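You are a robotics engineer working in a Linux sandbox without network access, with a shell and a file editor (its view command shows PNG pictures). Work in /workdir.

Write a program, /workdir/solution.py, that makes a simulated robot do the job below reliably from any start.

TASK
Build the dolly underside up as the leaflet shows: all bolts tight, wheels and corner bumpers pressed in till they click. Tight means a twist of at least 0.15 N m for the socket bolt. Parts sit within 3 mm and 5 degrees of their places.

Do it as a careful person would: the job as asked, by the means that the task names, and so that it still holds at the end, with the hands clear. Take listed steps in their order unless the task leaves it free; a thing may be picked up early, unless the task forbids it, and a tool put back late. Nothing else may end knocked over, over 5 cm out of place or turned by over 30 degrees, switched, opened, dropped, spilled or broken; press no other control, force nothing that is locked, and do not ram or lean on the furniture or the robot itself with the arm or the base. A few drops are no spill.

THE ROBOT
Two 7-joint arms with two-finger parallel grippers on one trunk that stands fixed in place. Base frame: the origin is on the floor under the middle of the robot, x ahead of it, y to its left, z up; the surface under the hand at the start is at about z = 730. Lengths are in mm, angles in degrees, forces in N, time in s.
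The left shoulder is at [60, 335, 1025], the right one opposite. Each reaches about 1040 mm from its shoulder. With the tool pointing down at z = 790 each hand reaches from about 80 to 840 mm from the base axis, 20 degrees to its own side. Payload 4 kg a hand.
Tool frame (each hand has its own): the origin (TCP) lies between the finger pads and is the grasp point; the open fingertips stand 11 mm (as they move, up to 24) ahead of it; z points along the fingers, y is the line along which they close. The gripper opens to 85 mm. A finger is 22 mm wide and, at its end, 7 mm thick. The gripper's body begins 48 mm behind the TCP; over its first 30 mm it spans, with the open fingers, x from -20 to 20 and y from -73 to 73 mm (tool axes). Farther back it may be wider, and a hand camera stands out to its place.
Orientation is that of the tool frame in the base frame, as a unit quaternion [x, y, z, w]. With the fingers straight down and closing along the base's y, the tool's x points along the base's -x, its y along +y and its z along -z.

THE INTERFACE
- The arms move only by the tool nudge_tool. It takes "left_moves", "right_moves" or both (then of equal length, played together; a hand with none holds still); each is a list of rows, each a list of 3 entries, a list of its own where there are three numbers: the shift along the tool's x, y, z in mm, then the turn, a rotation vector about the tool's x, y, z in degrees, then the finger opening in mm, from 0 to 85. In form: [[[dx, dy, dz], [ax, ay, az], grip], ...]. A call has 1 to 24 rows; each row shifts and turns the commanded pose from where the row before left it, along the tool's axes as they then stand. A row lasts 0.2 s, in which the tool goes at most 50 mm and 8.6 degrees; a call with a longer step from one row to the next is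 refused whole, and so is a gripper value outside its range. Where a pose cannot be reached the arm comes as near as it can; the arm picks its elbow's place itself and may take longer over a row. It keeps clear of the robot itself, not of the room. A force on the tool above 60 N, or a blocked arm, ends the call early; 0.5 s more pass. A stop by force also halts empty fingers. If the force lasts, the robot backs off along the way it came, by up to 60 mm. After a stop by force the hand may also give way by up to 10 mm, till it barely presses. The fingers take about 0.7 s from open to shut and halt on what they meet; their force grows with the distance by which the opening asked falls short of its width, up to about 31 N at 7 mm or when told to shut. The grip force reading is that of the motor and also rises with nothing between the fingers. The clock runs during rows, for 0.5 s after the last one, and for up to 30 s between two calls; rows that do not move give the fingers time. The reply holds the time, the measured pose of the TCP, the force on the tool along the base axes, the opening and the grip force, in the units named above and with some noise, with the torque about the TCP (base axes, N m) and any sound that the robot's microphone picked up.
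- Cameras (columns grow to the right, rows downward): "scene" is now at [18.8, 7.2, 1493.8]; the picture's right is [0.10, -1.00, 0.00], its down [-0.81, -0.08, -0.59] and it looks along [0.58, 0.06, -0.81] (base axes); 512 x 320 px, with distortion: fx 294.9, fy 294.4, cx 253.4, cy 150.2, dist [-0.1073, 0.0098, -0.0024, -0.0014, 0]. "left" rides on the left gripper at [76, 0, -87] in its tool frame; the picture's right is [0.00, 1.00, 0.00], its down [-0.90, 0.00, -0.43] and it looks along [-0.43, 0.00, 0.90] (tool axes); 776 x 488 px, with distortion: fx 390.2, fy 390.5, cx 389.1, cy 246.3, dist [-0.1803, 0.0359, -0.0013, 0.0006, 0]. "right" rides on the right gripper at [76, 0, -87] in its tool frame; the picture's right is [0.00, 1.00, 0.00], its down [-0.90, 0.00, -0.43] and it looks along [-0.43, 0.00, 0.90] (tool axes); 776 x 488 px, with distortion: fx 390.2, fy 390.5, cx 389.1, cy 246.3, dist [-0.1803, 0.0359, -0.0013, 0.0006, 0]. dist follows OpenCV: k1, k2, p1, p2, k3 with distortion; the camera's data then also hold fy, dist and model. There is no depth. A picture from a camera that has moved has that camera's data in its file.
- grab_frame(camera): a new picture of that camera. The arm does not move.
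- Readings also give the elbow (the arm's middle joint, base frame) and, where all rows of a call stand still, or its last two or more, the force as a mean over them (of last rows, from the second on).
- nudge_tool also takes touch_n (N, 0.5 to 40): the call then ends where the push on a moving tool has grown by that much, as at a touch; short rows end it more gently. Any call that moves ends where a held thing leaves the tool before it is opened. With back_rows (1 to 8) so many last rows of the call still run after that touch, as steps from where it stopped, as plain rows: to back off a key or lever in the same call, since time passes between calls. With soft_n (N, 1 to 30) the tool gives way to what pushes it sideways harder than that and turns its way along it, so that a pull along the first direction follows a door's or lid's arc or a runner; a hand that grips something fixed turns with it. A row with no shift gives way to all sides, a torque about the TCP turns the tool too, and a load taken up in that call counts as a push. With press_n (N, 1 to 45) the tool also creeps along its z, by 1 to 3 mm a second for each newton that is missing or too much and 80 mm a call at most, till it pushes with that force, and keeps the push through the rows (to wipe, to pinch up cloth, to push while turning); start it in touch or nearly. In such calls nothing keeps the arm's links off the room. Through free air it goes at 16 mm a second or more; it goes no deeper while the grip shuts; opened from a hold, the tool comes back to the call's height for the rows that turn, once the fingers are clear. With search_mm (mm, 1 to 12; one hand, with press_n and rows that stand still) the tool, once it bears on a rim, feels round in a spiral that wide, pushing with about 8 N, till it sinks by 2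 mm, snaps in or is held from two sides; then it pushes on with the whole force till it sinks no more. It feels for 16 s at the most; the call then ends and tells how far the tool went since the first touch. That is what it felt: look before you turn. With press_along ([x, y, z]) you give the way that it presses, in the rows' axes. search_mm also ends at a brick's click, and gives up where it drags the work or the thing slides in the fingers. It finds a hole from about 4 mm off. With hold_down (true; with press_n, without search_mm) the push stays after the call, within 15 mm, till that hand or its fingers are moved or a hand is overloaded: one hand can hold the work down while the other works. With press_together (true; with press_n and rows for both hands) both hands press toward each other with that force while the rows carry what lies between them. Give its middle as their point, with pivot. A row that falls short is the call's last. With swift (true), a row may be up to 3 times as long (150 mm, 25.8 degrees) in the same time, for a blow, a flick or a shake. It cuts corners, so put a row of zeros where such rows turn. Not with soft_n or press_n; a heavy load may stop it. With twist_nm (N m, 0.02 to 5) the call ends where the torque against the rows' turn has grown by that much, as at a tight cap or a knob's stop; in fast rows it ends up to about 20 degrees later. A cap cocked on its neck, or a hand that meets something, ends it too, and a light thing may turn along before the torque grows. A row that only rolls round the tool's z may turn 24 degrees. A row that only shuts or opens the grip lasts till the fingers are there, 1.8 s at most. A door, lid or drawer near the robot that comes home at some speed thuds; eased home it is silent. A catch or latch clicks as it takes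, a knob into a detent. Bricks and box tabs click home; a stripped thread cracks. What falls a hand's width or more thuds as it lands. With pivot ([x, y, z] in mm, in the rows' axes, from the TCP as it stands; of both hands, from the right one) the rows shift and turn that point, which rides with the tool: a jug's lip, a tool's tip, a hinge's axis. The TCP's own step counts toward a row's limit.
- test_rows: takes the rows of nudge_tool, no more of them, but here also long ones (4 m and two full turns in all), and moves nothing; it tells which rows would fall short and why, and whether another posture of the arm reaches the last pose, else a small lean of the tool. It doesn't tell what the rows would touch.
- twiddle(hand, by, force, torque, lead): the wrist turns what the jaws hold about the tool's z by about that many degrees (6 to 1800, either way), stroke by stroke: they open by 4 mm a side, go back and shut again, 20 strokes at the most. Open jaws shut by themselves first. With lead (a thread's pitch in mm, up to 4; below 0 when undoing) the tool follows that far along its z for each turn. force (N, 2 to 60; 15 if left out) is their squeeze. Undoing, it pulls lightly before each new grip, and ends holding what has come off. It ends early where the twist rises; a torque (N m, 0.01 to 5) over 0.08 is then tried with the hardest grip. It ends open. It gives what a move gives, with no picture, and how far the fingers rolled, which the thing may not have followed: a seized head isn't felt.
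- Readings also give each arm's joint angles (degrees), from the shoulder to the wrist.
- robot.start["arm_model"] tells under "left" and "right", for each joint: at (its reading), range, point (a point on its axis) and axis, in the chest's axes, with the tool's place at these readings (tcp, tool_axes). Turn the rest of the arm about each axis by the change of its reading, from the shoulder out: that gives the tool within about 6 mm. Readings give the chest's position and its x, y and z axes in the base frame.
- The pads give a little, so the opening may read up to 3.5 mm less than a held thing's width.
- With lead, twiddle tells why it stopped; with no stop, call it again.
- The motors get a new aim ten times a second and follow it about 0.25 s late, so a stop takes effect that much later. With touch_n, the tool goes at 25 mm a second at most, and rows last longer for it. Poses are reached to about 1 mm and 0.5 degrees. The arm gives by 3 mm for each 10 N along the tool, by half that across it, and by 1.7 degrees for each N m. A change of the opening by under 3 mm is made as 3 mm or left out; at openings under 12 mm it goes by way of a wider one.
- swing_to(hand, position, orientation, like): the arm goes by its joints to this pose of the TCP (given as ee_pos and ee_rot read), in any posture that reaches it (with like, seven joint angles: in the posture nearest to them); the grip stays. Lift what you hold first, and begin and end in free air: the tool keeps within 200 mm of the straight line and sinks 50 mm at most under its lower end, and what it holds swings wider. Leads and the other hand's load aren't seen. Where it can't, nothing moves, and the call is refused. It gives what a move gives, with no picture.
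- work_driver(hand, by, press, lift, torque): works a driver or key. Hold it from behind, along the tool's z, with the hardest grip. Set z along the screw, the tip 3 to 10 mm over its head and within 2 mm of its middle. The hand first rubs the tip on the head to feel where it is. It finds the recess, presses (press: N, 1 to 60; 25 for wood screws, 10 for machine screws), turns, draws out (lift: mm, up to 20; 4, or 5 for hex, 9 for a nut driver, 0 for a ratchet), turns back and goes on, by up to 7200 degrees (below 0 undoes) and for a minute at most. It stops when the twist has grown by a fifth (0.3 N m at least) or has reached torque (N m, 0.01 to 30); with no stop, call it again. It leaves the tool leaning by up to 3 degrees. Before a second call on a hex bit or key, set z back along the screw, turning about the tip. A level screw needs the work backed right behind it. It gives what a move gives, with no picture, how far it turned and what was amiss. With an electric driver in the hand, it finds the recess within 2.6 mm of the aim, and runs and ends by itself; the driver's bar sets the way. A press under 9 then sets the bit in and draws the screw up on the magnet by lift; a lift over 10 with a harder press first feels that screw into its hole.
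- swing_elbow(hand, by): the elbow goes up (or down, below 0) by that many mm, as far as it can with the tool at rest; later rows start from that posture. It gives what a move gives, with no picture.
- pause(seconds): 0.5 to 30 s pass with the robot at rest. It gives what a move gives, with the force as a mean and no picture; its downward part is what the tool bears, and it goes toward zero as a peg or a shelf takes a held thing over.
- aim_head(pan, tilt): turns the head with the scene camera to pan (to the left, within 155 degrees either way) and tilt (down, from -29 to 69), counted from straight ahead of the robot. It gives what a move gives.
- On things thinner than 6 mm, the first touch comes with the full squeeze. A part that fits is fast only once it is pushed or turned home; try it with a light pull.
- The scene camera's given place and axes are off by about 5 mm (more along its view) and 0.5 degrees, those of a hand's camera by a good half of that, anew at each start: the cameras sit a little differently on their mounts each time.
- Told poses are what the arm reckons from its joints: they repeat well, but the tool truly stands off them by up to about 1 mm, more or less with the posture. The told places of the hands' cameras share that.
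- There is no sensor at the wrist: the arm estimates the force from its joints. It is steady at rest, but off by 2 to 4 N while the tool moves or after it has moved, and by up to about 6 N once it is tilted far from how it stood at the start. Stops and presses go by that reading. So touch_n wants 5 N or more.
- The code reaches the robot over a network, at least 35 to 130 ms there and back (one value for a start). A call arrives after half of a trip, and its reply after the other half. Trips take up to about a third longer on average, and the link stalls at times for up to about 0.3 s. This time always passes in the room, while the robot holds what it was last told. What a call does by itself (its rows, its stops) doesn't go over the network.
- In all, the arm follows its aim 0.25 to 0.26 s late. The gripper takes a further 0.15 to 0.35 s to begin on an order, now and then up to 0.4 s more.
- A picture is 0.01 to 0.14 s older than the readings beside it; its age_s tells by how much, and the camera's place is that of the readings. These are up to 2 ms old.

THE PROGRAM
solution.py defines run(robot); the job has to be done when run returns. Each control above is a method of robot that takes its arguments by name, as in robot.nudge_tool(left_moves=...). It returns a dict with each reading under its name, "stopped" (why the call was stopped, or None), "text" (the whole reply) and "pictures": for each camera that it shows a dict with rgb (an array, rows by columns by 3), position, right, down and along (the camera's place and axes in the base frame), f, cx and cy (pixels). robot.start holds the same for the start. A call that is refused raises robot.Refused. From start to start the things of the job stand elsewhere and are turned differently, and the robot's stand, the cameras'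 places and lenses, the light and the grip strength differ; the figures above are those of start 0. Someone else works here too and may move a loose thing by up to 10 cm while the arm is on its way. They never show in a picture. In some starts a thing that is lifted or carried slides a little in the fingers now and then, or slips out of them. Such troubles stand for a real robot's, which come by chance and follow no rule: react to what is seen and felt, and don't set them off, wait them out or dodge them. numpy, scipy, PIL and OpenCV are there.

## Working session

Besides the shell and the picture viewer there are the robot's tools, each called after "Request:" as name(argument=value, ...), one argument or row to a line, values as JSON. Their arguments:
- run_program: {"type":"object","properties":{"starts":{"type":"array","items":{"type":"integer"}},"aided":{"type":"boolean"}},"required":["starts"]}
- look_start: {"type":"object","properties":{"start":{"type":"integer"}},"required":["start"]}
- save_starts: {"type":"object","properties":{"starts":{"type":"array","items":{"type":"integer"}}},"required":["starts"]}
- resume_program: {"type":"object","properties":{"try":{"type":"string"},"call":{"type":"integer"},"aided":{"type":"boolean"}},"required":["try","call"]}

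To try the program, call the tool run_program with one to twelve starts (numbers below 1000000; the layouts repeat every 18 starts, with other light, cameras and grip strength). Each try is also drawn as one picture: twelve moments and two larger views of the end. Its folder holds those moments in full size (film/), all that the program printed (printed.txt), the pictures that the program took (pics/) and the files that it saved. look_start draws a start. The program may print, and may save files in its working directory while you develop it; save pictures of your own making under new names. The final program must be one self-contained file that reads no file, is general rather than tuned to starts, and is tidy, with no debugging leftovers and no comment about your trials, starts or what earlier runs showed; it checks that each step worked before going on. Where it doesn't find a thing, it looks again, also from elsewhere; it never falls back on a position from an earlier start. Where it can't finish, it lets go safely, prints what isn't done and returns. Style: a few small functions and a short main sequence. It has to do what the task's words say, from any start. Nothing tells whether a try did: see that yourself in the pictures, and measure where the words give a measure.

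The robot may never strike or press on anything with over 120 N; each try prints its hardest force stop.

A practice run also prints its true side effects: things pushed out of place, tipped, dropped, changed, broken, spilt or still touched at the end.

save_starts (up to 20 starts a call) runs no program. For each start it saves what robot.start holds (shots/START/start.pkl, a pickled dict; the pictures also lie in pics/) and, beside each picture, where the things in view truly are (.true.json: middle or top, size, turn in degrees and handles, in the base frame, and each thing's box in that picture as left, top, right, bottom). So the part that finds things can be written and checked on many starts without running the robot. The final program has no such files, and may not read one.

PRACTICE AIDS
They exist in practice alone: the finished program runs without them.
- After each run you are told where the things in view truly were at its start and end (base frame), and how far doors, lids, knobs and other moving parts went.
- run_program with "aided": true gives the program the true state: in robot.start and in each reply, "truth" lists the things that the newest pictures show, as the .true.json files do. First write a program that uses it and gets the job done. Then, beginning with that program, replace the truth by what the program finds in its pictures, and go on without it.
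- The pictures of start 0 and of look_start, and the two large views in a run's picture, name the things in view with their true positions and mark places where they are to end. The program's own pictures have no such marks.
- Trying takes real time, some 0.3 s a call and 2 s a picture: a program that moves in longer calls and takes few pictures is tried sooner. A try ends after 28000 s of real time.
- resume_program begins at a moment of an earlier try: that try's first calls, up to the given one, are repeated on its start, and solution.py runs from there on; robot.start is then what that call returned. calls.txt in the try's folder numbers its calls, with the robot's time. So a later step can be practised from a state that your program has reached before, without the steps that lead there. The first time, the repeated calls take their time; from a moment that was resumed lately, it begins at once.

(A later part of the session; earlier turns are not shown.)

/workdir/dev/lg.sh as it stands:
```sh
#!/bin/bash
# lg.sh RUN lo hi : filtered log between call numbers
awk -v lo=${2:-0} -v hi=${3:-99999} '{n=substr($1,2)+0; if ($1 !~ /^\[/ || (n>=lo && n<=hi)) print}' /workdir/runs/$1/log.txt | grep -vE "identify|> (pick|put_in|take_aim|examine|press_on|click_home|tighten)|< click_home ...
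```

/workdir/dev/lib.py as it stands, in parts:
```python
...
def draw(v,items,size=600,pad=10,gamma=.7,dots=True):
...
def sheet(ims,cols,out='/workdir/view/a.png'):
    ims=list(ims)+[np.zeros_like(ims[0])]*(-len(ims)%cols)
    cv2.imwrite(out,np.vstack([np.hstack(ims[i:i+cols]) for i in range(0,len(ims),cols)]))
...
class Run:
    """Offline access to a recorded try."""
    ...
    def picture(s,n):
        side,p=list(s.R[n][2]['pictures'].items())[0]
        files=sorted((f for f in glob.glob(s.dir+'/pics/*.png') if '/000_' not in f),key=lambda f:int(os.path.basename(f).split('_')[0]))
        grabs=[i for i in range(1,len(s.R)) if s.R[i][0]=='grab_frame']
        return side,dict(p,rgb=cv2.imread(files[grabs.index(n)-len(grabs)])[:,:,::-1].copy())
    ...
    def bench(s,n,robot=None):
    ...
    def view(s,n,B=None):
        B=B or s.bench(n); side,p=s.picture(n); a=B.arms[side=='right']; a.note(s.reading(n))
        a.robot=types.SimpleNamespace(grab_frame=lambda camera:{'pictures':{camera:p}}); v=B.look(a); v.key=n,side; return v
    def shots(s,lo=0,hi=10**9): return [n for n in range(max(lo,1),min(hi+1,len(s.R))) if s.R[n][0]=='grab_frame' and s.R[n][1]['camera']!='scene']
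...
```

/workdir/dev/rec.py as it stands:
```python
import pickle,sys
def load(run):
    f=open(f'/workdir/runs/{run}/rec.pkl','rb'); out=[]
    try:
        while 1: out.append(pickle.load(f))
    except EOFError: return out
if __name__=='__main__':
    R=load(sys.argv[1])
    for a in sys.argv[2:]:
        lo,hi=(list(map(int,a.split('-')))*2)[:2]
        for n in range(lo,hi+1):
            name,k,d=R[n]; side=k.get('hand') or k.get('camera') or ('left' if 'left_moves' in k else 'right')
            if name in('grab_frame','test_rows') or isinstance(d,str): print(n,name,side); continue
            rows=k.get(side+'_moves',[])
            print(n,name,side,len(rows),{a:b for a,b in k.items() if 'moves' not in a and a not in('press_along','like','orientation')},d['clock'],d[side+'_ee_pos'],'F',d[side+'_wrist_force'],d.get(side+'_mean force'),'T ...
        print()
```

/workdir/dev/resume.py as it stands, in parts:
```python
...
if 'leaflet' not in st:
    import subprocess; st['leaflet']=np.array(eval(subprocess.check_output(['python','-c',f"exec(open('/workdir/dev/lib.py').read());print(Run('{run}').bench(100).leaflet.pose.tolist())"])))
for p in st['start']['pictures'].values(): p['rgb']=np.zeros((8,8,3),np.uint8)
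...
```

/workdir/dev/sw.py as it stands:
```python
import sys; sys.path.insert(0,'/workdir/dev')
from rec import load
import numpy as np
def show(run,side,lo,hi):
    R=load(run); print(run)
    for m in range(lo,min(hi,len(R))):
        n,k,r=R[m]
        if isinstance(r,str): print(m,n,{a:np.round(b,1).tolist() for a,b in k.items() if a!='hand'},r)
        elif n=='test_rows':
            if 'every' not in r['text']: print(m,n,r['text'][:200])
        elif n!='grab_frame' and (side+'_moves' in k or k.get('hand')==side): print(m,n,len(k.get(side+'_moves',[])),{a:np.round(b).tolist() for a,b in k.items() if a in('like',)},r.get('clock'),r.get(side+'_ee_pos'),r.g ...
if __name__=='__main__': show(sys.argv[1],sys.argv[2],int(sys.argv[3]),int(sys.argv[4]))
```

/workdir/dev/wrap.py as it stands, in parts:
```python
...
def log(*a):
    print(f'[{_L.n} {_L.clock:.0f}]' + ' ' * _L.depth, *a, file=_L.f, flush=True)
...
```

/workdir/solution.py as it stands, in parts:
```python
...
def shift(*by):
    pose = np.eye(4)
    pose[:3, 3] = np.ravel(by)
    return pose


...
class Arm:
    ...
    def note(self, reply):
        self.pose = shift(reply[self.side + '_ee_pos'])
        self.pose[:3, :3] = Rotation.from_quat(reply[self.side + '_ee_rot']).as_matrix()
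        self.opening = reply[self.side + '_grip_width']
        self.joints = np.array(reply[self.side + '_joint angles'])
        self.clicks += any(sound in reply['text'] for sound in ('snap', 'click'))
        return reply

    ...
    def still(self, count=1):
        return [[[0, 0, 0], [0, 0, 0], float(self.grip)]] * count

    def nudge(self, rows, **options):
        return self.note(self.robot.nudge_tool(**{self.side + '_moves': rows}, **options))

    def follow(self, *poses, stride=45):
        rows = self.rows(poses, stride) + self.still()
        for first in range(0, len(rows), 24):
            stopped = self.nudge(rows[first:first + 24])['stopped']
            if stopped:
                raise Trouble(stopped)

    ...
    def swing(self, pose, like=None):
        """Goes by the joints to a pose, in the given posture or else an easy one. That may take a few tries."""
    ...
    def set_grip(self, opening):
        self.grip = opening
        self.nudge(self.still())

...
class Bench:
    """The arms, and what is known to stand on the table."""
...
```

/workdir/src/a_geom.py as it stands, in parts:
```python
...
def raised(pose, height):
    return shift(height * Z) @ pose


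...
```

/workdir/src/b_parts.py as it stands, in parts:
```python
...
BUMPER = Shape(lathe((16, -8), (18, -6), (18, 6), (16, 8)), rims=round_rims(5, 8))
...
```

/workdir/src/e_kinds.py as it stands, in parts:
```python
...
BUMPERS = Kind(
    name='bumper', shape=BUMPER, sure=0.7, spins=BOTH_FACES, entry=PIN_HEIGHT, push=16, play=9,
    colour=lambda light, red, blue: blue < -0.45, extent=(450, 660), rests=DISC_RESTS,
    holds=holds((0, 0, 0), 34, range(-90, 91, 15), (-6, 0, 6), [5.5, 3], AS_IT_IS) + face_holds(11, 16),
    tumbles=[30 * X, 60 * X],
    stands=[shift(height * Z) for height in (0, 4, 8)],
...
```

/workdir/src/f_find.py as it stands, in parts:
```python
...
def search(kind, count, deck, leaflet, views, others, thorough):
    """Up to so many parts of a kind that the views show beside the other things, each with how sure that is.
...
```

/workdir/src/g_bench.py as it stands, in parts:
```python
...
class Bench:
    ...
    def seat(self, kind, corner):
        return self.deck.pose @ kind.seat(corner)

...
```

```bash
cd /workdir && W=230 dev/lg.sh 029_start83 170 275; echo;  W=230 dev/lg.sh 029_start77 56 80; echo; W=230 dev/lg.sh 029_start79 75 155; python dev/sw.py 029_start74 right 486 496
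```

```text
[170 247] < seated fork True 2 0.74 [0.6 -0.5 0.4 -0.3 0.1 0.1] 0.74 0.74 0.47 0.45 0.74 0.74
[170 247] > install bolt (1,-1)
[170 247] < choose Plan(left 6.9 at [311.7 -126.6 748.4] tilt 11>65 w13 hold [-6.6 0. 22.8] to [543.2 41. 767. ])
[176 262] < examine [310.6 -125.9 748.5]/75
[182 272] < pick w 12.8 miss [-0.4 0. 0. ]
[185 277] held bolt 0.80 0.80 [0.2 -0. 0.4 0.1 -0.9 0.4]
[185 277] locate deck 0.70 [-0.2 -0.7 0.2 -0. -0.1 0.1]
[188 284] left {'press_n': 8} [548.2, 59.1, 784.0] F [2.8, 1.8, 7.7] w 12.8 
[196 291] < seated bolt False 2 0.75 [0.7 -28.4 -11.8 -0.5 0.1 0.1] 0.75 0.52 0.40 0.49 0.37 0.34 0.38 0.38 0.31 0.39 0.39 0.34
[196 291] TROUBLE the bolt is not in its hole
[196 291] > recover (bolt,(1,-1)) 0
[250 342] < seated bolt True 2 0.78 [0.4 -0.1 1.7 -0.3 -1.4 0.2] 0.61 0.78 0.70 0.38 0.53 0.45 0.33 0.42 0.38 0.53 0.62 0.59
[256 347] < seated fork True 2 0.70 [1. -0.6 -0.2 -0.1 0.1 0.1] 0.70 0.70 0.36 0.38 0.70 0.70
[262 352] < seated fork True 2 0.75 [1. -0.8 0. 0. 0.1 -0.1] 0.75 0.75 0.75 0.75 0.75 0.75
[268 356] < seated fork True 2 0.71 [0.8 -0.4 0.3 -0. 0.2 0. ] 0.71 0.71 0.51 0.71 0.71 0.71
[268 356] stock wh[335.1 188.6 759.1]/1 wh[283.6 473.6 758.9]/1 wh[454. 548.1 758.5]/1 wh[278.9 256.4 759.4]/1 bu[296.4 -70.5 750.3]/2 bu[342.8 -301.1 750.9]/3 bu[302.6 -180.5 750.3]/1 bu[490.5 -266.1 751.9]/7 bo[282.7 85.7 748. ]
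[268 356] > install bolt (1,-1)
[274 375] < seated bolt True 2 0.80 [0.5 -0.6 0.5 -0.1 -0.6 0.1] 0.80 0.48 0.41 0.37 0.45 0.25 0.23 0.45 0.56 0.59 0.48

[60 86] < examine [369. 53.4 763.8]/0
[66 96] < pick w 31.2 miss [-0.3 0. 0.3]
[69 100] held fork 0.65 0.68 [-1. -0.8 0.1 0.5 3.5 0.2]
[69 100] locate deck 0.82 [-0.3 0.4 -0.6 0. -0.1 -0. ]
[72 102] held fork 0.64 0.64 [0.4 0.1 0.7 -0.2 -3.1 0.2]
[72 102] locate deck 0.82 [-0.5 0.5 -0.4 0. -0.2 0. ]
[75 105] held fork 0.64 0.67 [-0.4 -0.1 -0.5 0.2 3.1 -0.2]
[75 105] locate deck 0.81 [-0.2 0.4 -0.4 0. -0.1 0. ]
[78 108] held fork 0.72 0.73 [0.7 -0.1 3.3 -0.4 -8.2 -0.2]
[78 108] locate deck 0.82 [-0.3 0.4 -0.3 -0. -0.1 0.1]
[78 108] TROUBLE the fork has shifted too far in the hand
[78 108] > recover (fork,(1,-1)) 0
[79 112] > lay_down right [542. -310. 742.5]

[80 124] < seated fork True 2 0.74 [1.1 -0.3 -0.1 -0.1 -0. 0.1] 0.74 0.73 0.73 0.38 0.73 0.73
[80 124] > install fork (1,1)
[80 124] < choose Plan(left 2.2 at [547.9 365.9 763.6] tilt 0>0 w31 hold [19. 0. 38.3] to [592.9 185.5 754.9])
[88 134] < examine [548. 366.2 764. ]/1
[93 144] TROUBLE the fingers closed on nothing
[93 144] > recover (fork,(1,1)) 0
[147 200] < seated fork False 2 0.58 [-57.6 -86. 5.1 0. 0.2 90.1] 0.58 0.22 0.23 0.23 0.20 0.19 0.19
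[153 204] < seated fork True 2 0.74 [1. -0.3 -0.1 -0.1 0.2 0.1] 0.74 0.74 0.40 0.38 0.74 0.74
[153 204] stock wh[690.2 493.6 748.9]/21 wh[409.9 515.9 759.3]/0 wh[343.9 315.5 759.5]/1 wh[459.9 444.8 759.7]/1 bu[437.9 -295.8 751. ]/3 bu[324.3 -103.1 750.9]/3 bu[357.2 -30.1 750.4]/2 bu[333.3 -238.1 750.8]/2 fo[514.9 415.6 763
[153 204] > install fork (1,1)
[153 204] < choose Plan(left 2.2 at [635.8 317.8 763.7] tilt 0>0 w31 hold [19. 0. 38.3] to [592.9 185.5 754.9])
029_start74
486 nudge_tool 1 {} 1363.7 [510.6, -14.8, 771.0] [0.712, -0.695, -0.072, -0.067] [24.6, 48.0, -7.7, 90.5, -7.2, 36.9, -112.5] 12.5 None
487 nudge_tool 6 {} 1365.5 [510.8, -15.4, 790.4] [0.712, -0.695, -0.071, -0.067] [24.7, 46.0, -7.4, 90.0, -7.4, 39.3, -112.7] 12.5 None
489 nudge_tool 18 {} 1369.8 [609.4, 159.5, 803.4] [0.842, 0.004, 0.539, 0.001] [89.7, 79.5, 57.1, 81.8, 35.0, 14.8, -114.6] 11.6 None
491 nudge_tool 2 {} 1371.1 [608.9, 157.6, 798.1] [0.84, 0.003, 0.542, 0.0] [90.2, 80.7, 58.0, 82.2, 34.6, 14.2, -115.6] 11.6 None
492 nudge_tool 3 {} 1372.3 [608.9, 159.0, 793.1] [0.838, -0.001, 0.546, 0.002] [90.3, 81.7, 58.0, 81.1, 34.0, 15.3, -116.2] 11.6 None
493 nudge_tool 20 {} 1374.1 [606.9, 159.4, 783.7] [0.841, 0.002, 0.542, 0.002] [90.2, 82.4, 57.6, 81.0, 33.8, 14.9, -116.2] 11.6 stopped in row 6 (right hand): the force on the tool passed its limit at 60 N (the readings are from after the stop); the commanded pose is now the measured one
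494 nudge_tool 1 {} 1375.2 [608.1, 158.6, 784.7] [0.838, 0.002, 0.545, 0.002] [90.5, 82.9, 58.3, 81.2, 33.7, 14.7, -116.7] 19.7 None
495 nudge_tool 2 {} 1376.2 [607.6, 158.3, 825.2] [0.838, 0.001, 0.545, 0.002] [90.6, 77.7, 58.1, 83.0, 34.6, 15.3, -113.2] 19.7 None
```

```bash
cd /workdir && python - <<'EOF'
exec(open('/workdir/dev/lib.py').read())
r=Run('029_start74')
for n in (489,491,492,493,494): d=r.R[n][2]; print(n,d['right_elbow'],d['right_wrist_force'],d['right_torque'],d['left_elbow'])
print(r.R[493][2]['text'])
import glob,os
rows=[]
for run in sorted(glob.glob('runs/02[689]_*')):
    R=load_rec(os.path.basename(run))
    for n in range(1,len(R)):
        d=R[n][2]
        if isinstance(d,dict) and 'right_elbow' in d and R[n][0]!='grab_frame':
            for s in ('left','right'):
                rows.append((d[s+'_elbow'][0],d[s+'_elbow'][1]*(1 if s=='left' else -1),d[s+'_elbow'][2],os.path.basename(run),n,s,d[s+'_joint angles']))
rows=[x for x in rows if x[1]<200]
seen=set()
for x in sorted(rows)[:400]:
    if x[3] not in seen: seen.add(x[3]); print(x)
r=Run('029_start81'); B=r.bench(640)
ims=[]
for n in r.shots(640,655)+r.shots(746,763):
    v=r.view(n,B); S=B.seat(BUMPERS,(1,-1)); im=draw(v,[(BUMPER,S),(BUMPER,raised(S,25))],400,30,dots=False)[::-1,::-1].copy(); cv2.putText(im,str(n),(5,18),0,.6,(0,255,255),2); ims.append(im)
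sheet(ims,4)
EOF
python dev/sw.py 029_start81 right 640 648; python dev/sw.py 029_start81 left 640 648;  python dev/sw.py 029_start81 left 746 757;  W=230 dev/lg.sh 029_start81 825 880
```

```text
489 [70.2, 84.9, 1096.1] [0.4, 2.2, -1.6] [0.05, -0.09, -0.28] [115.9, 399.0, 1435.9]
491 [67.2, 86.2, 1087.0] [-0.1, 3.2, -0.6] [0.08, 0.02, -0.31] [115.9, 399.0, 1435.9]
492 [66.1, 87.1, 1080.0] [-1.0, 2.5, -0.7] [0.23, -0.03, -0.16] [115.9, 399.0, 1435.9]
493 [66.9, 88.0, 1075.0] [-1.9, 4.0, -2.8] [0.13, 0.01, -0.26] [115.9, 399.0, 1435.9]
494 [64.9, 87.8, 1071.9] [0.5, 2.7, -2.0] [0.09, -0.06, -0.27] [115.9, 399.0, 1435.9]
clock: 1374.1
left_ee_pos: [399.8, 500.5, 1030.8]
left_ee_rot: [-0.342, 0.94, -0.002, 0.002]
left_wrist_force: [-1.5, 0.9, 0.6]
left_mean force: [-1.35, 1.07, 0.6]
left_torque: [-0.29, -0.05, 0.01]
left_grip_width: 0.0
left_grasp_force: 21.3
left_joint angles: [-47.1, 12.6, -24.8, 96.4, 5.3, 71.9, 161.2]
left_elbow: [115.9, 399.0, 1435.9]
right_ee_pos: [606.9, 159.4, 783.7]
right_ee_rot: [0.841, 0.002, 0.542, 0.002]
right_wrist_force: [-1.9, 4.0, -2.8]
right_mean force: [-3.94, 1.52, 4.79]
right_torque: [0.13, 0.01, -0.26]
right_grip_width: 11.6
right_grasp_force: 26.9
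right_joint angles: [90.2, 82.4, 57.6, 81.0, 33.8, 14.9, -116.2]
right_elbow: [66.9, 88.0, 1075.0]
right joints allow a turn about the tool's z of: [140.0, -320.0]
chest position: [-0.1, 0.0, 1024.7]
chest axes: [[1.0, 0.0, 0.0], [0.0, 1.0, 0.0], [0.0, 0.0, 1.0]]
head pan, tilt: [9.4, 51.4]
stops so far: 1, the hardest at 60 N
stopped in row 6 (right hand): the force on the tool passed its limit at 60 N (the readings are from after the stop); the commanded pose is now the measured one
(-16.1, -75.8, 1105.9, '028_start69', 312, 'right', [101.7, 78.2, 54.6, 85.1, 13.5, 48.9, -114.1])
(-5.9, -82.0, 1081.0, '026_start63', 558, 'right', [100.5, 81.5, 71.0, 69.1, -17.0, 36.7, -71.6])
(-4.1, -54.0, 1184.9, '029_start78', 850, 'left', [101.1, 66.8, 91.1, 92.0, 121.6, -46.1, -12.0])
(14.9, -74.9, 1129.9, '029_start84', 484, 'right', [97.6, 74.8, 59.6, 80.9, 5.8, 22.7, -86.0])
(20.2, -48.9, 1204.0, '026_start59', 460, 'left', [97.4, 64.0, 63.5, 90.4, -30.8, 26.3, -41.6])
(21.1, -65.0, 1165.9, '028_start72', 556, 'right', [96.8, 69.7, 54.8, 83.2, 18.4, 23.2, -93.8])
(28.0, -44.9, 1213.0, '028_start71', 553, 'right', [96.0, 62.8, 44.1, 101.6, 67.9, 21.6, -142.1])
(28.2, -42.9, 1217.0, '029_start77', 683, 'right', [96.0, 62.2, 44.3, 103.5, 74.4, 20.4, -148.0])
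(29.0, -76.1, 1131.0, '026_start61', 315, 'right', [95.3, 74.8, 39.9, 83.1, 31.4, 54.2, -129.4])
(29.0, -64.1, 1169.1, '029_start79', 392, 'right', [95.6, 69.3, 40.5, 85.7, 32.3, 54.3, -126.7])
(30.0, -82.0, 1106.9, '029_start68', 329, 'right', [95.3, 78.0, 53.6, 79.2, 7.8, 61.1, -114.9])
(32.1, -71.9, 1147.0, '029_start82', 450, 'left', [95.3, 72.4, 63.2, 99.1, -16.0, 3.6, -60.4])
(34.2, -71.1, 1150.8, '026_start64', 464, 'left', [94.9, 71.7, 62.4, 99.2, -6.8, 3.2, -69.4])
(38.9, -39.0, 1225.0, '029_start85', 453, 'left', [94.5, 60.9, 49.9, 112.2, -73.0, -13.9, 1.8])
(41.9, 68.0, 1354.1, '026_start57', 950, 'right', [95.9, 37.8, 62.3, 117.0, 149.0, -22.9, -19.4])
(42.0, -75.1, 1137.0, '029_start83', 479, 'right', [93.5, 74.1, 37.3, 70.0, 24.8, 77.7, -128.5])
(42.9, -39.0, 1227.0, '028_start67', 461, 'left', [93.9, 60.7, 47.8, 111.4, -79.6, -16.2, 7.9])
(46.0, -63.1, 1174.0, '026_start58', 812, 'right', [93.4, 68.5, 68.7, 60.0, -47.0, 70.8, -57.8])
(48.0, 7.9, 1295.1, '028_start68', 611, 'left', [93.4, 49.4, 45.1, 110.9, -137.3, -12.2, -106.8])
(61.0, -74.1, 1142.0, '028_start70', 390, 'right', [90.7, 73.4, 33.0, 70.0, 25.5, 75.8, -129.0])
(63.9, -86.9, 1085.1, '026_start56', 563, 'right', [90.7, 81.0, 60.1, 81.6, 22.4, 14.0, -104.1])
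(64.0, -81.9, 1109.0, '029_start74', 495, 'right', [90.6, 77.7, 58.1, 83.0, 34.6, 15.3, -113.2])
(68.9, -77.0, 1133.0, '026_start65', 249, 'right', [89.8, 74.4, 49.4, 113.3, -9.1, -42.9, -53.0])
(80.9, -65.1, 1167.0, '028_start66', 245, 'right', [88.1, 69.6, 47.3, 113.6, -9.3, -42.0, -47.1])
(83.0, -83.9, 1095.0, '028_start57', 559, 'right', [88.0, 79.6, 54.4, 73.1, 3.3, 73.1, -115.6])
(84.9, -10.1, 1271.1, '029_start81', 601, 'left', [87.2, 53.5, 53.2, 103.5, -18.3, 10.7, -41.8])
(89.1, -61.0, 1178.0, '026_start55', 947, 'right', [87.1, 67.9, 66.3, 69.2, -42.3, 49.2, -34.4])
(91.0, -81.9, 1102.9, '028_start75', 393, 'right', [86.8, 78.6, 50.6, 72.6, 7.0, 73.6, -118.7])
(97.9, -75.9, 1129.9, '028_start76', 246, 'right', [85.7, 74.9, 50.8, 100.8, -7.4, -34.9, -52.4])
(111.0, 21.1, 1306.0, '029_start80', 631, 'left', [81.8, 47.5, 42.3, 112.1, 71.5, 7.8, 52.3])
(121.0, -78.0, 1109.9, '026_start54', 200, 'right', [82.7, 77.6, 55.5, 79.2, 20.3, 38.5, -109.2])
029_start81
029_start81
641 nudge_tool 10 {} 1617.7 [779.3, -40.8, 816.1] [0.933, -0.249, 0.252, 0.064] [28.2, 62.0, 3.8, 54.2, -7.7, 33.9, 7.8] 34.3 None
643 nudge_tool 2 {} 1619.8 [779.6, -37.2, 811.1] [0.928, -0.245, 0.268, 0.077] [26.8, 61.2, 1.9, 58.3, -8.5, 28.4, 9.6] 34.3 None
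644 nudge_tool 3 {} 1621.0 [781.1, -38.9, 806.1] [0.928, -0.243, 0.272, 0.074] [27.4, 61.7, 2.6, 58.4, -8.4, 27.4, 8.7] 34.3 None
645 nudge_tool 20 {} 1625.6 [783.7, -42.6, 792.7] [0.924, -0.242, 0.285, 0.077] [27.2, 62.9, 1.9, 59.5, -8.5, 23.5, 9.3] 34.7 None
646 nudge_tool 1 {} 1627.7 [783.7, -42.7, 793.0] [0.924, -0.242, 0.286, 0.077] [27.2, 62.8, 1.8, 59.7, -8.4, 23.3, 9.3] 49.3 None
647 nudge_tool 2 {} 1628.7 [782.1, -38.5, 813.0] [0.927, -0.243, 0.274, 0.074] [27.1, 61.1, 2.3, 58.4, -8.2, 27.7, 8.9] 49.3 None
029_start81
747 nudge_tool 18 {} 1802.9 [778.7, -39.1, 817.0] [0.933, -0.247, 0.254, 0.066] [23.9, 62.0, -6.8, 54.8, 7.3, 33.2, -0.9] 34.0 None
750 nudge_tool 4 {} 1804.8 [778.8, -37.7, 811.8] [0.882, -0.36, 0.282, 0.117] [13.2, 63.5, -21.5, 59.2, 8.4, 26.5, 20.5] 34.0 None
752 nudge_tool 2 {} 1806.2 [780.2, -39.0, 807.5] [0.882, -0.36, 0.282, 0.117] [13.4, 64.1, -21.4, 58.6, 8.4, 26.4, 20.5] 34.0 None
753 nudge_tool 3 {} 1807.4 [780.9, -38.2, 802.4] [0.879, -0.363, 0.283, 0.122] [12.6, 64.7, -22.4, 58.8, 8.4, 25.7, 21.7] 34.0 None
754 nudge_tool 20 {} 1812.0 [782.9, -41.6, 788.5] [0.876, -0.363, 0.292, 0.123] [12.5, 66.3, -22.6, 59.3, 8.5, 22.8, 22.3] 34.7 None
755 nudge_tool 1 {} 1813.6 [782.9, -41.7, 787.3] [0.876, -0.363, 0.294, 0.125] [12.5, 66.3, -22.7, 59.6, 8.5, 22.4, 22.3] 49.3 None
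756 nudge_tool 2 {} 1814.6 [782.0, -39.0, 811.9] [0.879, -0.363, 0.283, 0.119] [12.9, 64.1, -22.2, 58.1, 8.3, 27.0, 21.5] 49.3 None
[825 1919] < examine [786.2 -44.7 777. ]/20
[831 1928] < pick w 34.7 miss [-0.1 0. -0.6]
[831 1928] > lay_down left [499.4 19.6 757. ]
[842 1940] < examine [504. 24.2 750.6]/3
[842 1940] < choose Plan(left 6.3 at [488.9 -58.4 750.9] tilt 26>30 w34 hold [-6. 0. 20.] to [782.8 -41.6 768.1])
[848 1950] < examine [489.1 -56.9 750.6]/3
[854 1960] < pick w 34.0 miss [0.2 0. 0.6]
[857 1964] held bumper 0.79 0.80 [1.2 0.2 -1.7 -0.3 -3.4 -0.2]
[857 1964] locate deck 0.57 [2.1 0.1 -0. 0. -0. -0.2]
[860 1966] held bumper 0.79 0.80 [0. 0. -0. -0.2 0.7 -0.1]
[860 1966] locate deck 0.77 [1.8 -0.9 -0. 0. 0. 0. ]
[863 1973] left {'press_n': 16} [780.9, -39.8, 784.8] F [-10.0, 4.0, 16.1] w 34.7 heard: snap
[865 1976] > install bumper (1,1)
[865 1976] < choose Plan(left 5.4 at [504. 24.2 750.6] tilt 12>15 w34 hold [6. 0. 20.] to [781.1 244.4 768. ])
[871 1984] < examine [504.2 24.7 750.6]/3
[877 1993] < pick w 34.3 miss [0.1 0. -0.3]
```

View /workdir/view/a.png

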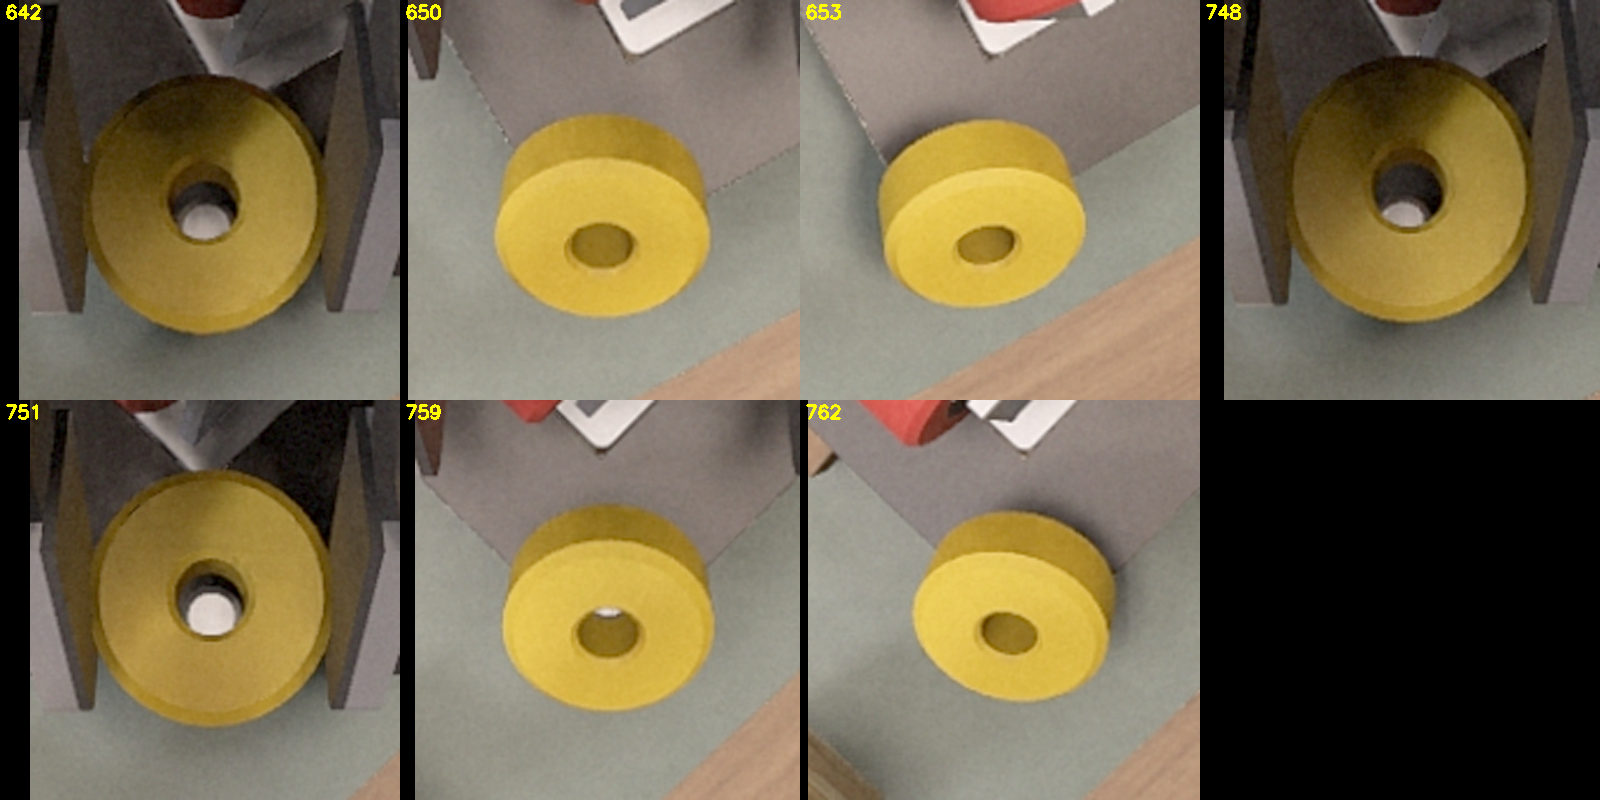

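```bash
cd /workdir && cat > dev/elb.py <<'EOF'

def run(robot):
    b = Bench(robot); L, R = b.arms
    for a in b.arms: a.swing(a.parking)
    def say(tag, r): print(tag, r['right_ee_pos'], 'elbow', r['right_elbow'], 'F', r['right_wrist_force'], r['right_joint angles'], r['stopped'])
    P = shift(640, 100, 900); P[:3, :3] = Rotation.from_quat([0.838, -0.001, 0.546, 0.002]).as_matrix()
    P[:3, 3] = (608.9, 159, 900)
    R.grip = 12; R.set_grip(12)
    say('swing', R.swing(P, np.array([90.3, 68, 58.0, 86.1, 34.0, 15.3, -110.2])))
    R.follow(raised(P, -50)); R.follow(raised(P, -90)); say('down', R.nudge(R.still()))
    for by in (-20, -20, -20, -40):
        try: say('elbow', R.note(robot.swing_elbow(hand='right', by=by)))
        except robot.Refused as e: print('refused', e)
    robot.aim_head(pan=30, tilt=69); robot.grab_frame(camera='scene')
    for i in range(3):
        say('press', R.nudge(R.still(4), press_n=8, press_along=(-R.pose[2, :3]).tolist()))
    robot.grab_frame(camera='scene')
EOF
cat src/*.py dev/elb.py > solution.py; grep -n "60 N" runs/026_start61/log.txt | head -2 | cut -c1-220; n=$(grep -m1 "60 N" runs/026_start61/log.txt | sed -E 's/^\[([0-9]+).*/\1/'); python dev/sw.py 026_start61 right $((n-3)) $((n+2));  python dev/sw.py 026_start61 left $((n-3)) $((n+2))
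```

```text
321:[727 1759]    nudge_tool right {'press_n': 38} [438.1, -41.5, 800.2] F [-0.2, 1.8, 2.2] w 5.9 heard: snap | stops so far: 1, the hardest at 60 N | stopped in row 4 (right hand): the force on the tool passed its limit
322:[728 1760]    nudge_tool right {} [435.4, -43.4, 824.6] F [-0.6, -1.1, -0.4] w 0.0 stops so far: 1, the hardest at 60 N
026_start61
725 nudge_tool 3 {} 1755.6 [436.7, -43.5, 825.1] [0.606, 0.795, -0.003, -0.003] [41.6, 37.3, 7.2, 98.4, -6.5, 45.1, 74.1] 0.0 None
726 nudge_tool 7 {} 1757.7 [436.9, -42.2, 810.6] [0.609, 0.793, 0.0, 0.0] [41.8, 38.7, 7.0, 99.3, -6.5, 42.5, 73.4] 0.0 stopped in row 7 (right hand): the force on the tool changed by as much as was asked; the commanded pose now lies on the row's line, as far along as the tool got
727 nudge_tool 20 {} 1759.0 [438.1, -41.5, 800.2] [0.61, 0.792, 0.0, 0.0] [41.6, 39.8, 6.7, 99.5, -6.5, 41.0, 73.3] 5.9 stopped in row 4 (right hand): the force on the tool passed its limit at 60 N (the readings are from after the stop); the commanded pose is now the measured one
728 nudge_tool 2 {} 1760.0 [435.4, -43.4, 824.6] [0.61, 0.792, 0.0, 0.0] [41.7, 37.1, 6.8, 99.1, -5.9, 44.1, 72.8] 0.0 None
026_start61
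```

Request:
run_program(
  starts=[74],
)

```text
start 74: the program ran to its end; ended at 37 s after 17 calls; force stops 0; side effects: dolly deck is still touched; dolly wheel0 is still touched; picture: runs/030_start74/film.png
truly, at the start (base frame, mm): castor fork middle [523.0, 422.0, 764.0], turned -118.0 degrees; castor fork middle [825.0, 530.0, 764.0], turned 111.0 degrees; castor fork middle [698.0, 366.0, 764.0], turned -96.0 degrees; castor fork middle [790.0, 335.0, 764.0], turned 31.0 degrees; socket bolt middle [545.0, 27.0, 747.0], turned 3.0 degrees; castor wheel middle [482.0, 198.0, 759.0], turned -37.0 degrees; corner bumper middle [508.0, -237.0, 750.0], turned -20.0 degrees; socket bolt middle [634.0, -140.0, 747.0], turned 100.0 degrees; castor wheel middle [722.0, 561.0, 749.0], turned 98.0 degrees; corner bumper middle [485.0, -70.0, 750.0], turned 148.0 degrees; socket bolt middle [532.0, -144.0, 747.0], turned 164.0 degrees; castor wheel middle [588.0, 328.0, 759.0], turned 72.0 degrees; corner bumper middle [607.0, -196.0, 750.0], turned -144.0 degrees; socket bolt middle [541.0, 157.0, 747.0], turned 75.0 degrees; castor wheel middle [548.0, 519.0, 759.0], turned -14.0 degrees; corner bumper middle [494.0, -295.0, 750.0], turned 10.0 degrees
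truly, at the end (base frame, mm): castor fork middle [523.0, 422.0, 764.0], turned -118.0 degrees; castor fork middle [825.0, 530.0, 764.0], turned 111.0 degrees; castor fork middle [698.0, 366.0, 764.0], turned -96.0 degrees; castor fork middle [790.0, 335.0, 764.0], turned 31.0 degrees; socket bolt middle [545.0, 27.0, 747.0], turned 3.0 degrees; castor wheel middle [482.0, 198.0, 759.0], turned -37.0 degrees; corner bumper middle [508.0, -237.0, 750.0], turned -20.0 degrees; socket bolt middle [634.0, -140.0, 747.0], turned 100.0 degrees; castor wheel middle [722.0, 561.0, 749.0], turned 98.0 degrees; corner bumper middle [485.0, -70.0, 750.0], turned 148.0 degrees; socket bolt middle [532.0, -144.0, 747.0], turned 164.0 degrees; castor wheel middle [588.0, 328.0, 759.0], turned 72.0 degrees; corner bumper middle [607.0, -196.0, 750.0], turned -144.0 degrees; socket bolt middle [541.0, 157.0, 747.0], turned 75.0 degrees; castor wheel middle [548.0, 519.0, 759.0], turned -14.0 degrees; corner bumper middle [494.0, -295.0, 750.0], turned 10.0 degrees
swing [608.6, 158.5, 900.0] elbow [66.1, 62.8, 1174.1] F [2.3, 2.2, -1.2] [90.3, 68.4, 57.7, 83.8, 32.8, 18.2, -103.2] None
down [608.6, 159.9, 810.5] elbow [62.2, 86.1, 1089.2] F [0.7, 2.5, -0.6] [90.9, 80.4, 59.5, 81.8, 28.5, 15.0, -109.8] None
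elbow [608.9, 159.5, 810.5] elbow [55.0, 88.1, 1076.0] F [0.6, 2.7, -1.3] [92.0, 82.2, 62.8, 81.9, 15.9, 13.9, -99.4] None
elbow [609.0, 159.4, 810.5] elbow [47.8, 88.9, 1062.9] F [0.9, 2.6, -0.7] [92.9, 84.0, 66.0, 81.9, 2.3, 13.4, -87.8] None
elbow [608.9, 159.6, 810.3] elbow [41.1, 90.0, 1049.0] F [1.7, 2.0, -1.6] [93.8, 85.9, 69.3, 82.0, -12.1, 13.8, -75.7] None
elbow [608.8, 159.8, 810.4] elbow [28.9, 90.0, 1011.1] F [0.7, 3.2, -1.5] [95.6, 91.0, 77.3, 82.1, -41.6, 17.2, -51.7] None
press [609.1, 159.7, 796.1] elbow [30.2, 89.0, 999.1] F [1.9, 4.3, 0.2] [95.5, 92.7, 77.2, 81.5, -42.0, 17.0, -53.0] None
press [608.9, 159.6, 785.0] elbow [30.1, 88.0, 989.0] F [1.2, 3.6, 0.8] [95.5, 94.1, 77.1, 81.0, -42.4, 17.0, -54.0] None
press [609.3, 159.1, 774.8] elbow [31.0, 87.0, 979.9] F [-0.4, 2.3, 4.1] [95.4, 95.3, 77.1, 80.6, -42.7, 16.8, -54.9] None
```

```bash
cd /workdir && cat runs/02[689]_*/log.txt | grep TROUBLE | sed -E 's/.*TROUBLE //; s/row [0-9]+ \((left|right) hand\)//; s/[0-9.]+/N/g' | cut -c1-80 | sort | uniq -c | sort -rn; grep -c "not in its seat" runs/02[689]_*/log.txt | grep -v ":0"; python - <<'EOF'
import re,glob
# bumper seatings: lean, hold, snap in hand
import collections
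st=collections.defaultdict(lambda:[0,0,0])
for f in sorted(glob.glob('/workdir/runs/02[689]_*/log.txt')):
    L=open(f).read().split('\n'); plan=None; cur=None
    for i,l in enumerate(L):
        m=re.search(r'> put_in Plan\((\w+) [\d.]+ at .* tilt (\d+)>(\d+) w(\d+) hold \[(.*?)\].* bumper',l)
        if m:
            blk=[]
            for k in L[i+1:]:
                if '> install' in k or '> recover' in k: break
                blk.append(k)
            if not any("'press_n': 16" in k for k in blk): continue
            key=(int(m[3]),round(float(m[5].split()[0])),m[4])
            st[key][0]+=1; st[key][1]+=any("'press_n': 16" in k and 'snap' in k for k in blk); st[key][2]+=any('TROUBLE' in k for k in blk)
for k in sorted(st): print(k,st[k])
EOF
```

```text
     26 it found no way there; nothing moved
     20 stopped in : the held thing left the tool; the commanded pose is now the measure
      8 no wheel can be got at
      4 the fork is not where it was
      4 the bolt is not in its hole
      3 the bumper is not in its seat
      2 the wheel is not where it was
      2 the part did not come up
      2 the bumper is not where it was
      1 the wheel is not in its seat
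      1 the wheel has shifted too far in the hand
      1 the fork is not in its seat
      1 the fork has shifted too far in the hand
      1 the fingers closed on nothing
      1 the bolt is not where it was
runs/026_start61/log.txt:1
runs/028_start57/log.txt:1
runs/029_start81/log.txt:3
(0, 0, '34') [96, 15, 1]
(15, -6, '34') [2, 0, 0]
(15, 0, '34') [13, 2, 0]
(15, 6, '34') [8, 2, 0]
(30, -6, '34') [10, 2, 2]
(30, 6, '34') [1, 0, 0]
```

```bash
cd /workdir && cat src/*.py > solution.py && python -c "import solution" && cp solution.py bak/final_s10.py && grep -nE "open\(|pickle|truth|debug|TODO" solution.py; grep -n "#" solution.py; python - <<'EOF'
import ast,re
s=open('/workdir/solution.py').read(); t=ast.parse(s)
names=[n.name for n in ast.walk(t) if isinstance(n,(ast.FunctionDef,ast.ClassDef))]
for n in t.body:
    if isinstance(n,ast.Assign):
        names+=[x.id for x in ast.walk(n.targets[0]) if isinstance(x,ast.Name)]
print('unused:',[n for n in names if len(re.findall(r'\b'+n+r'\b',s))<2])
print('longest functions:',sorted(((n.end_lineno-n.lineno+1,n.name) for n in ast.walk(t) if isinstance(n,ast.FunctionDef)),reverse=True)[:6], len(s.split('\n')))
EOF
```

```text
15:WIDE = 20.0  # gaps wider than this are all alike
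22:# ---------------------------------------------------------------- geometry
198:# ---------------------------------------------------------------- what the kit and the hand look like
246:# The table with its mat, the deck's nest, the racks and the tool stand, all in the deck's frame.
256:# The leaflet's sheet, and the room that is left to it and its stand; the origin is under the sheet's lower edge.
286:# ---------------------------------------------------------------- pictures
289:FAINT = 0.04  # the relative change of colour at an edge that is just seen
438:# ---------------------------------------------------------------- arms
616:# ---------------------------------------------------------------- the four kinds of part
715:# ---------------------------------------------------------------- finding the parts
717:DOUBT = 0.12  # a finding that is no surer than this above its kind's least is checked
865:# ---------------------------------------------------------------- the bench and the way across it
867:DECK_LEVEL = 760  # the height of the deck's upper face
868:DECK_MATCH = 0.35  # the least fit that counts as seeing the deck
1100:# ---------------------------------------------------------------- choosing arm and hold
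1103:AWKWARD = 14  # a plan that costs more is weighed against roundabout ones
1245:# ---------------------------------------------------------------- handling the parts
1247:TWISTS = (0.25, 0.25, 0.25, 0.2, 0.2, 0.2, 0.17, 0.17)  # N m asked of a bolt, try by try
1248:SNAPS = (38, 45)  # N with which a wheel or bumper is pressed home, try by try
unused: []
longest functions: [(30, 'fit'), (25, 'tighten'), (23, 'take_aim'), (20, 'postures'), (19, 'put_in'), (19, '__init__')] 1558
```

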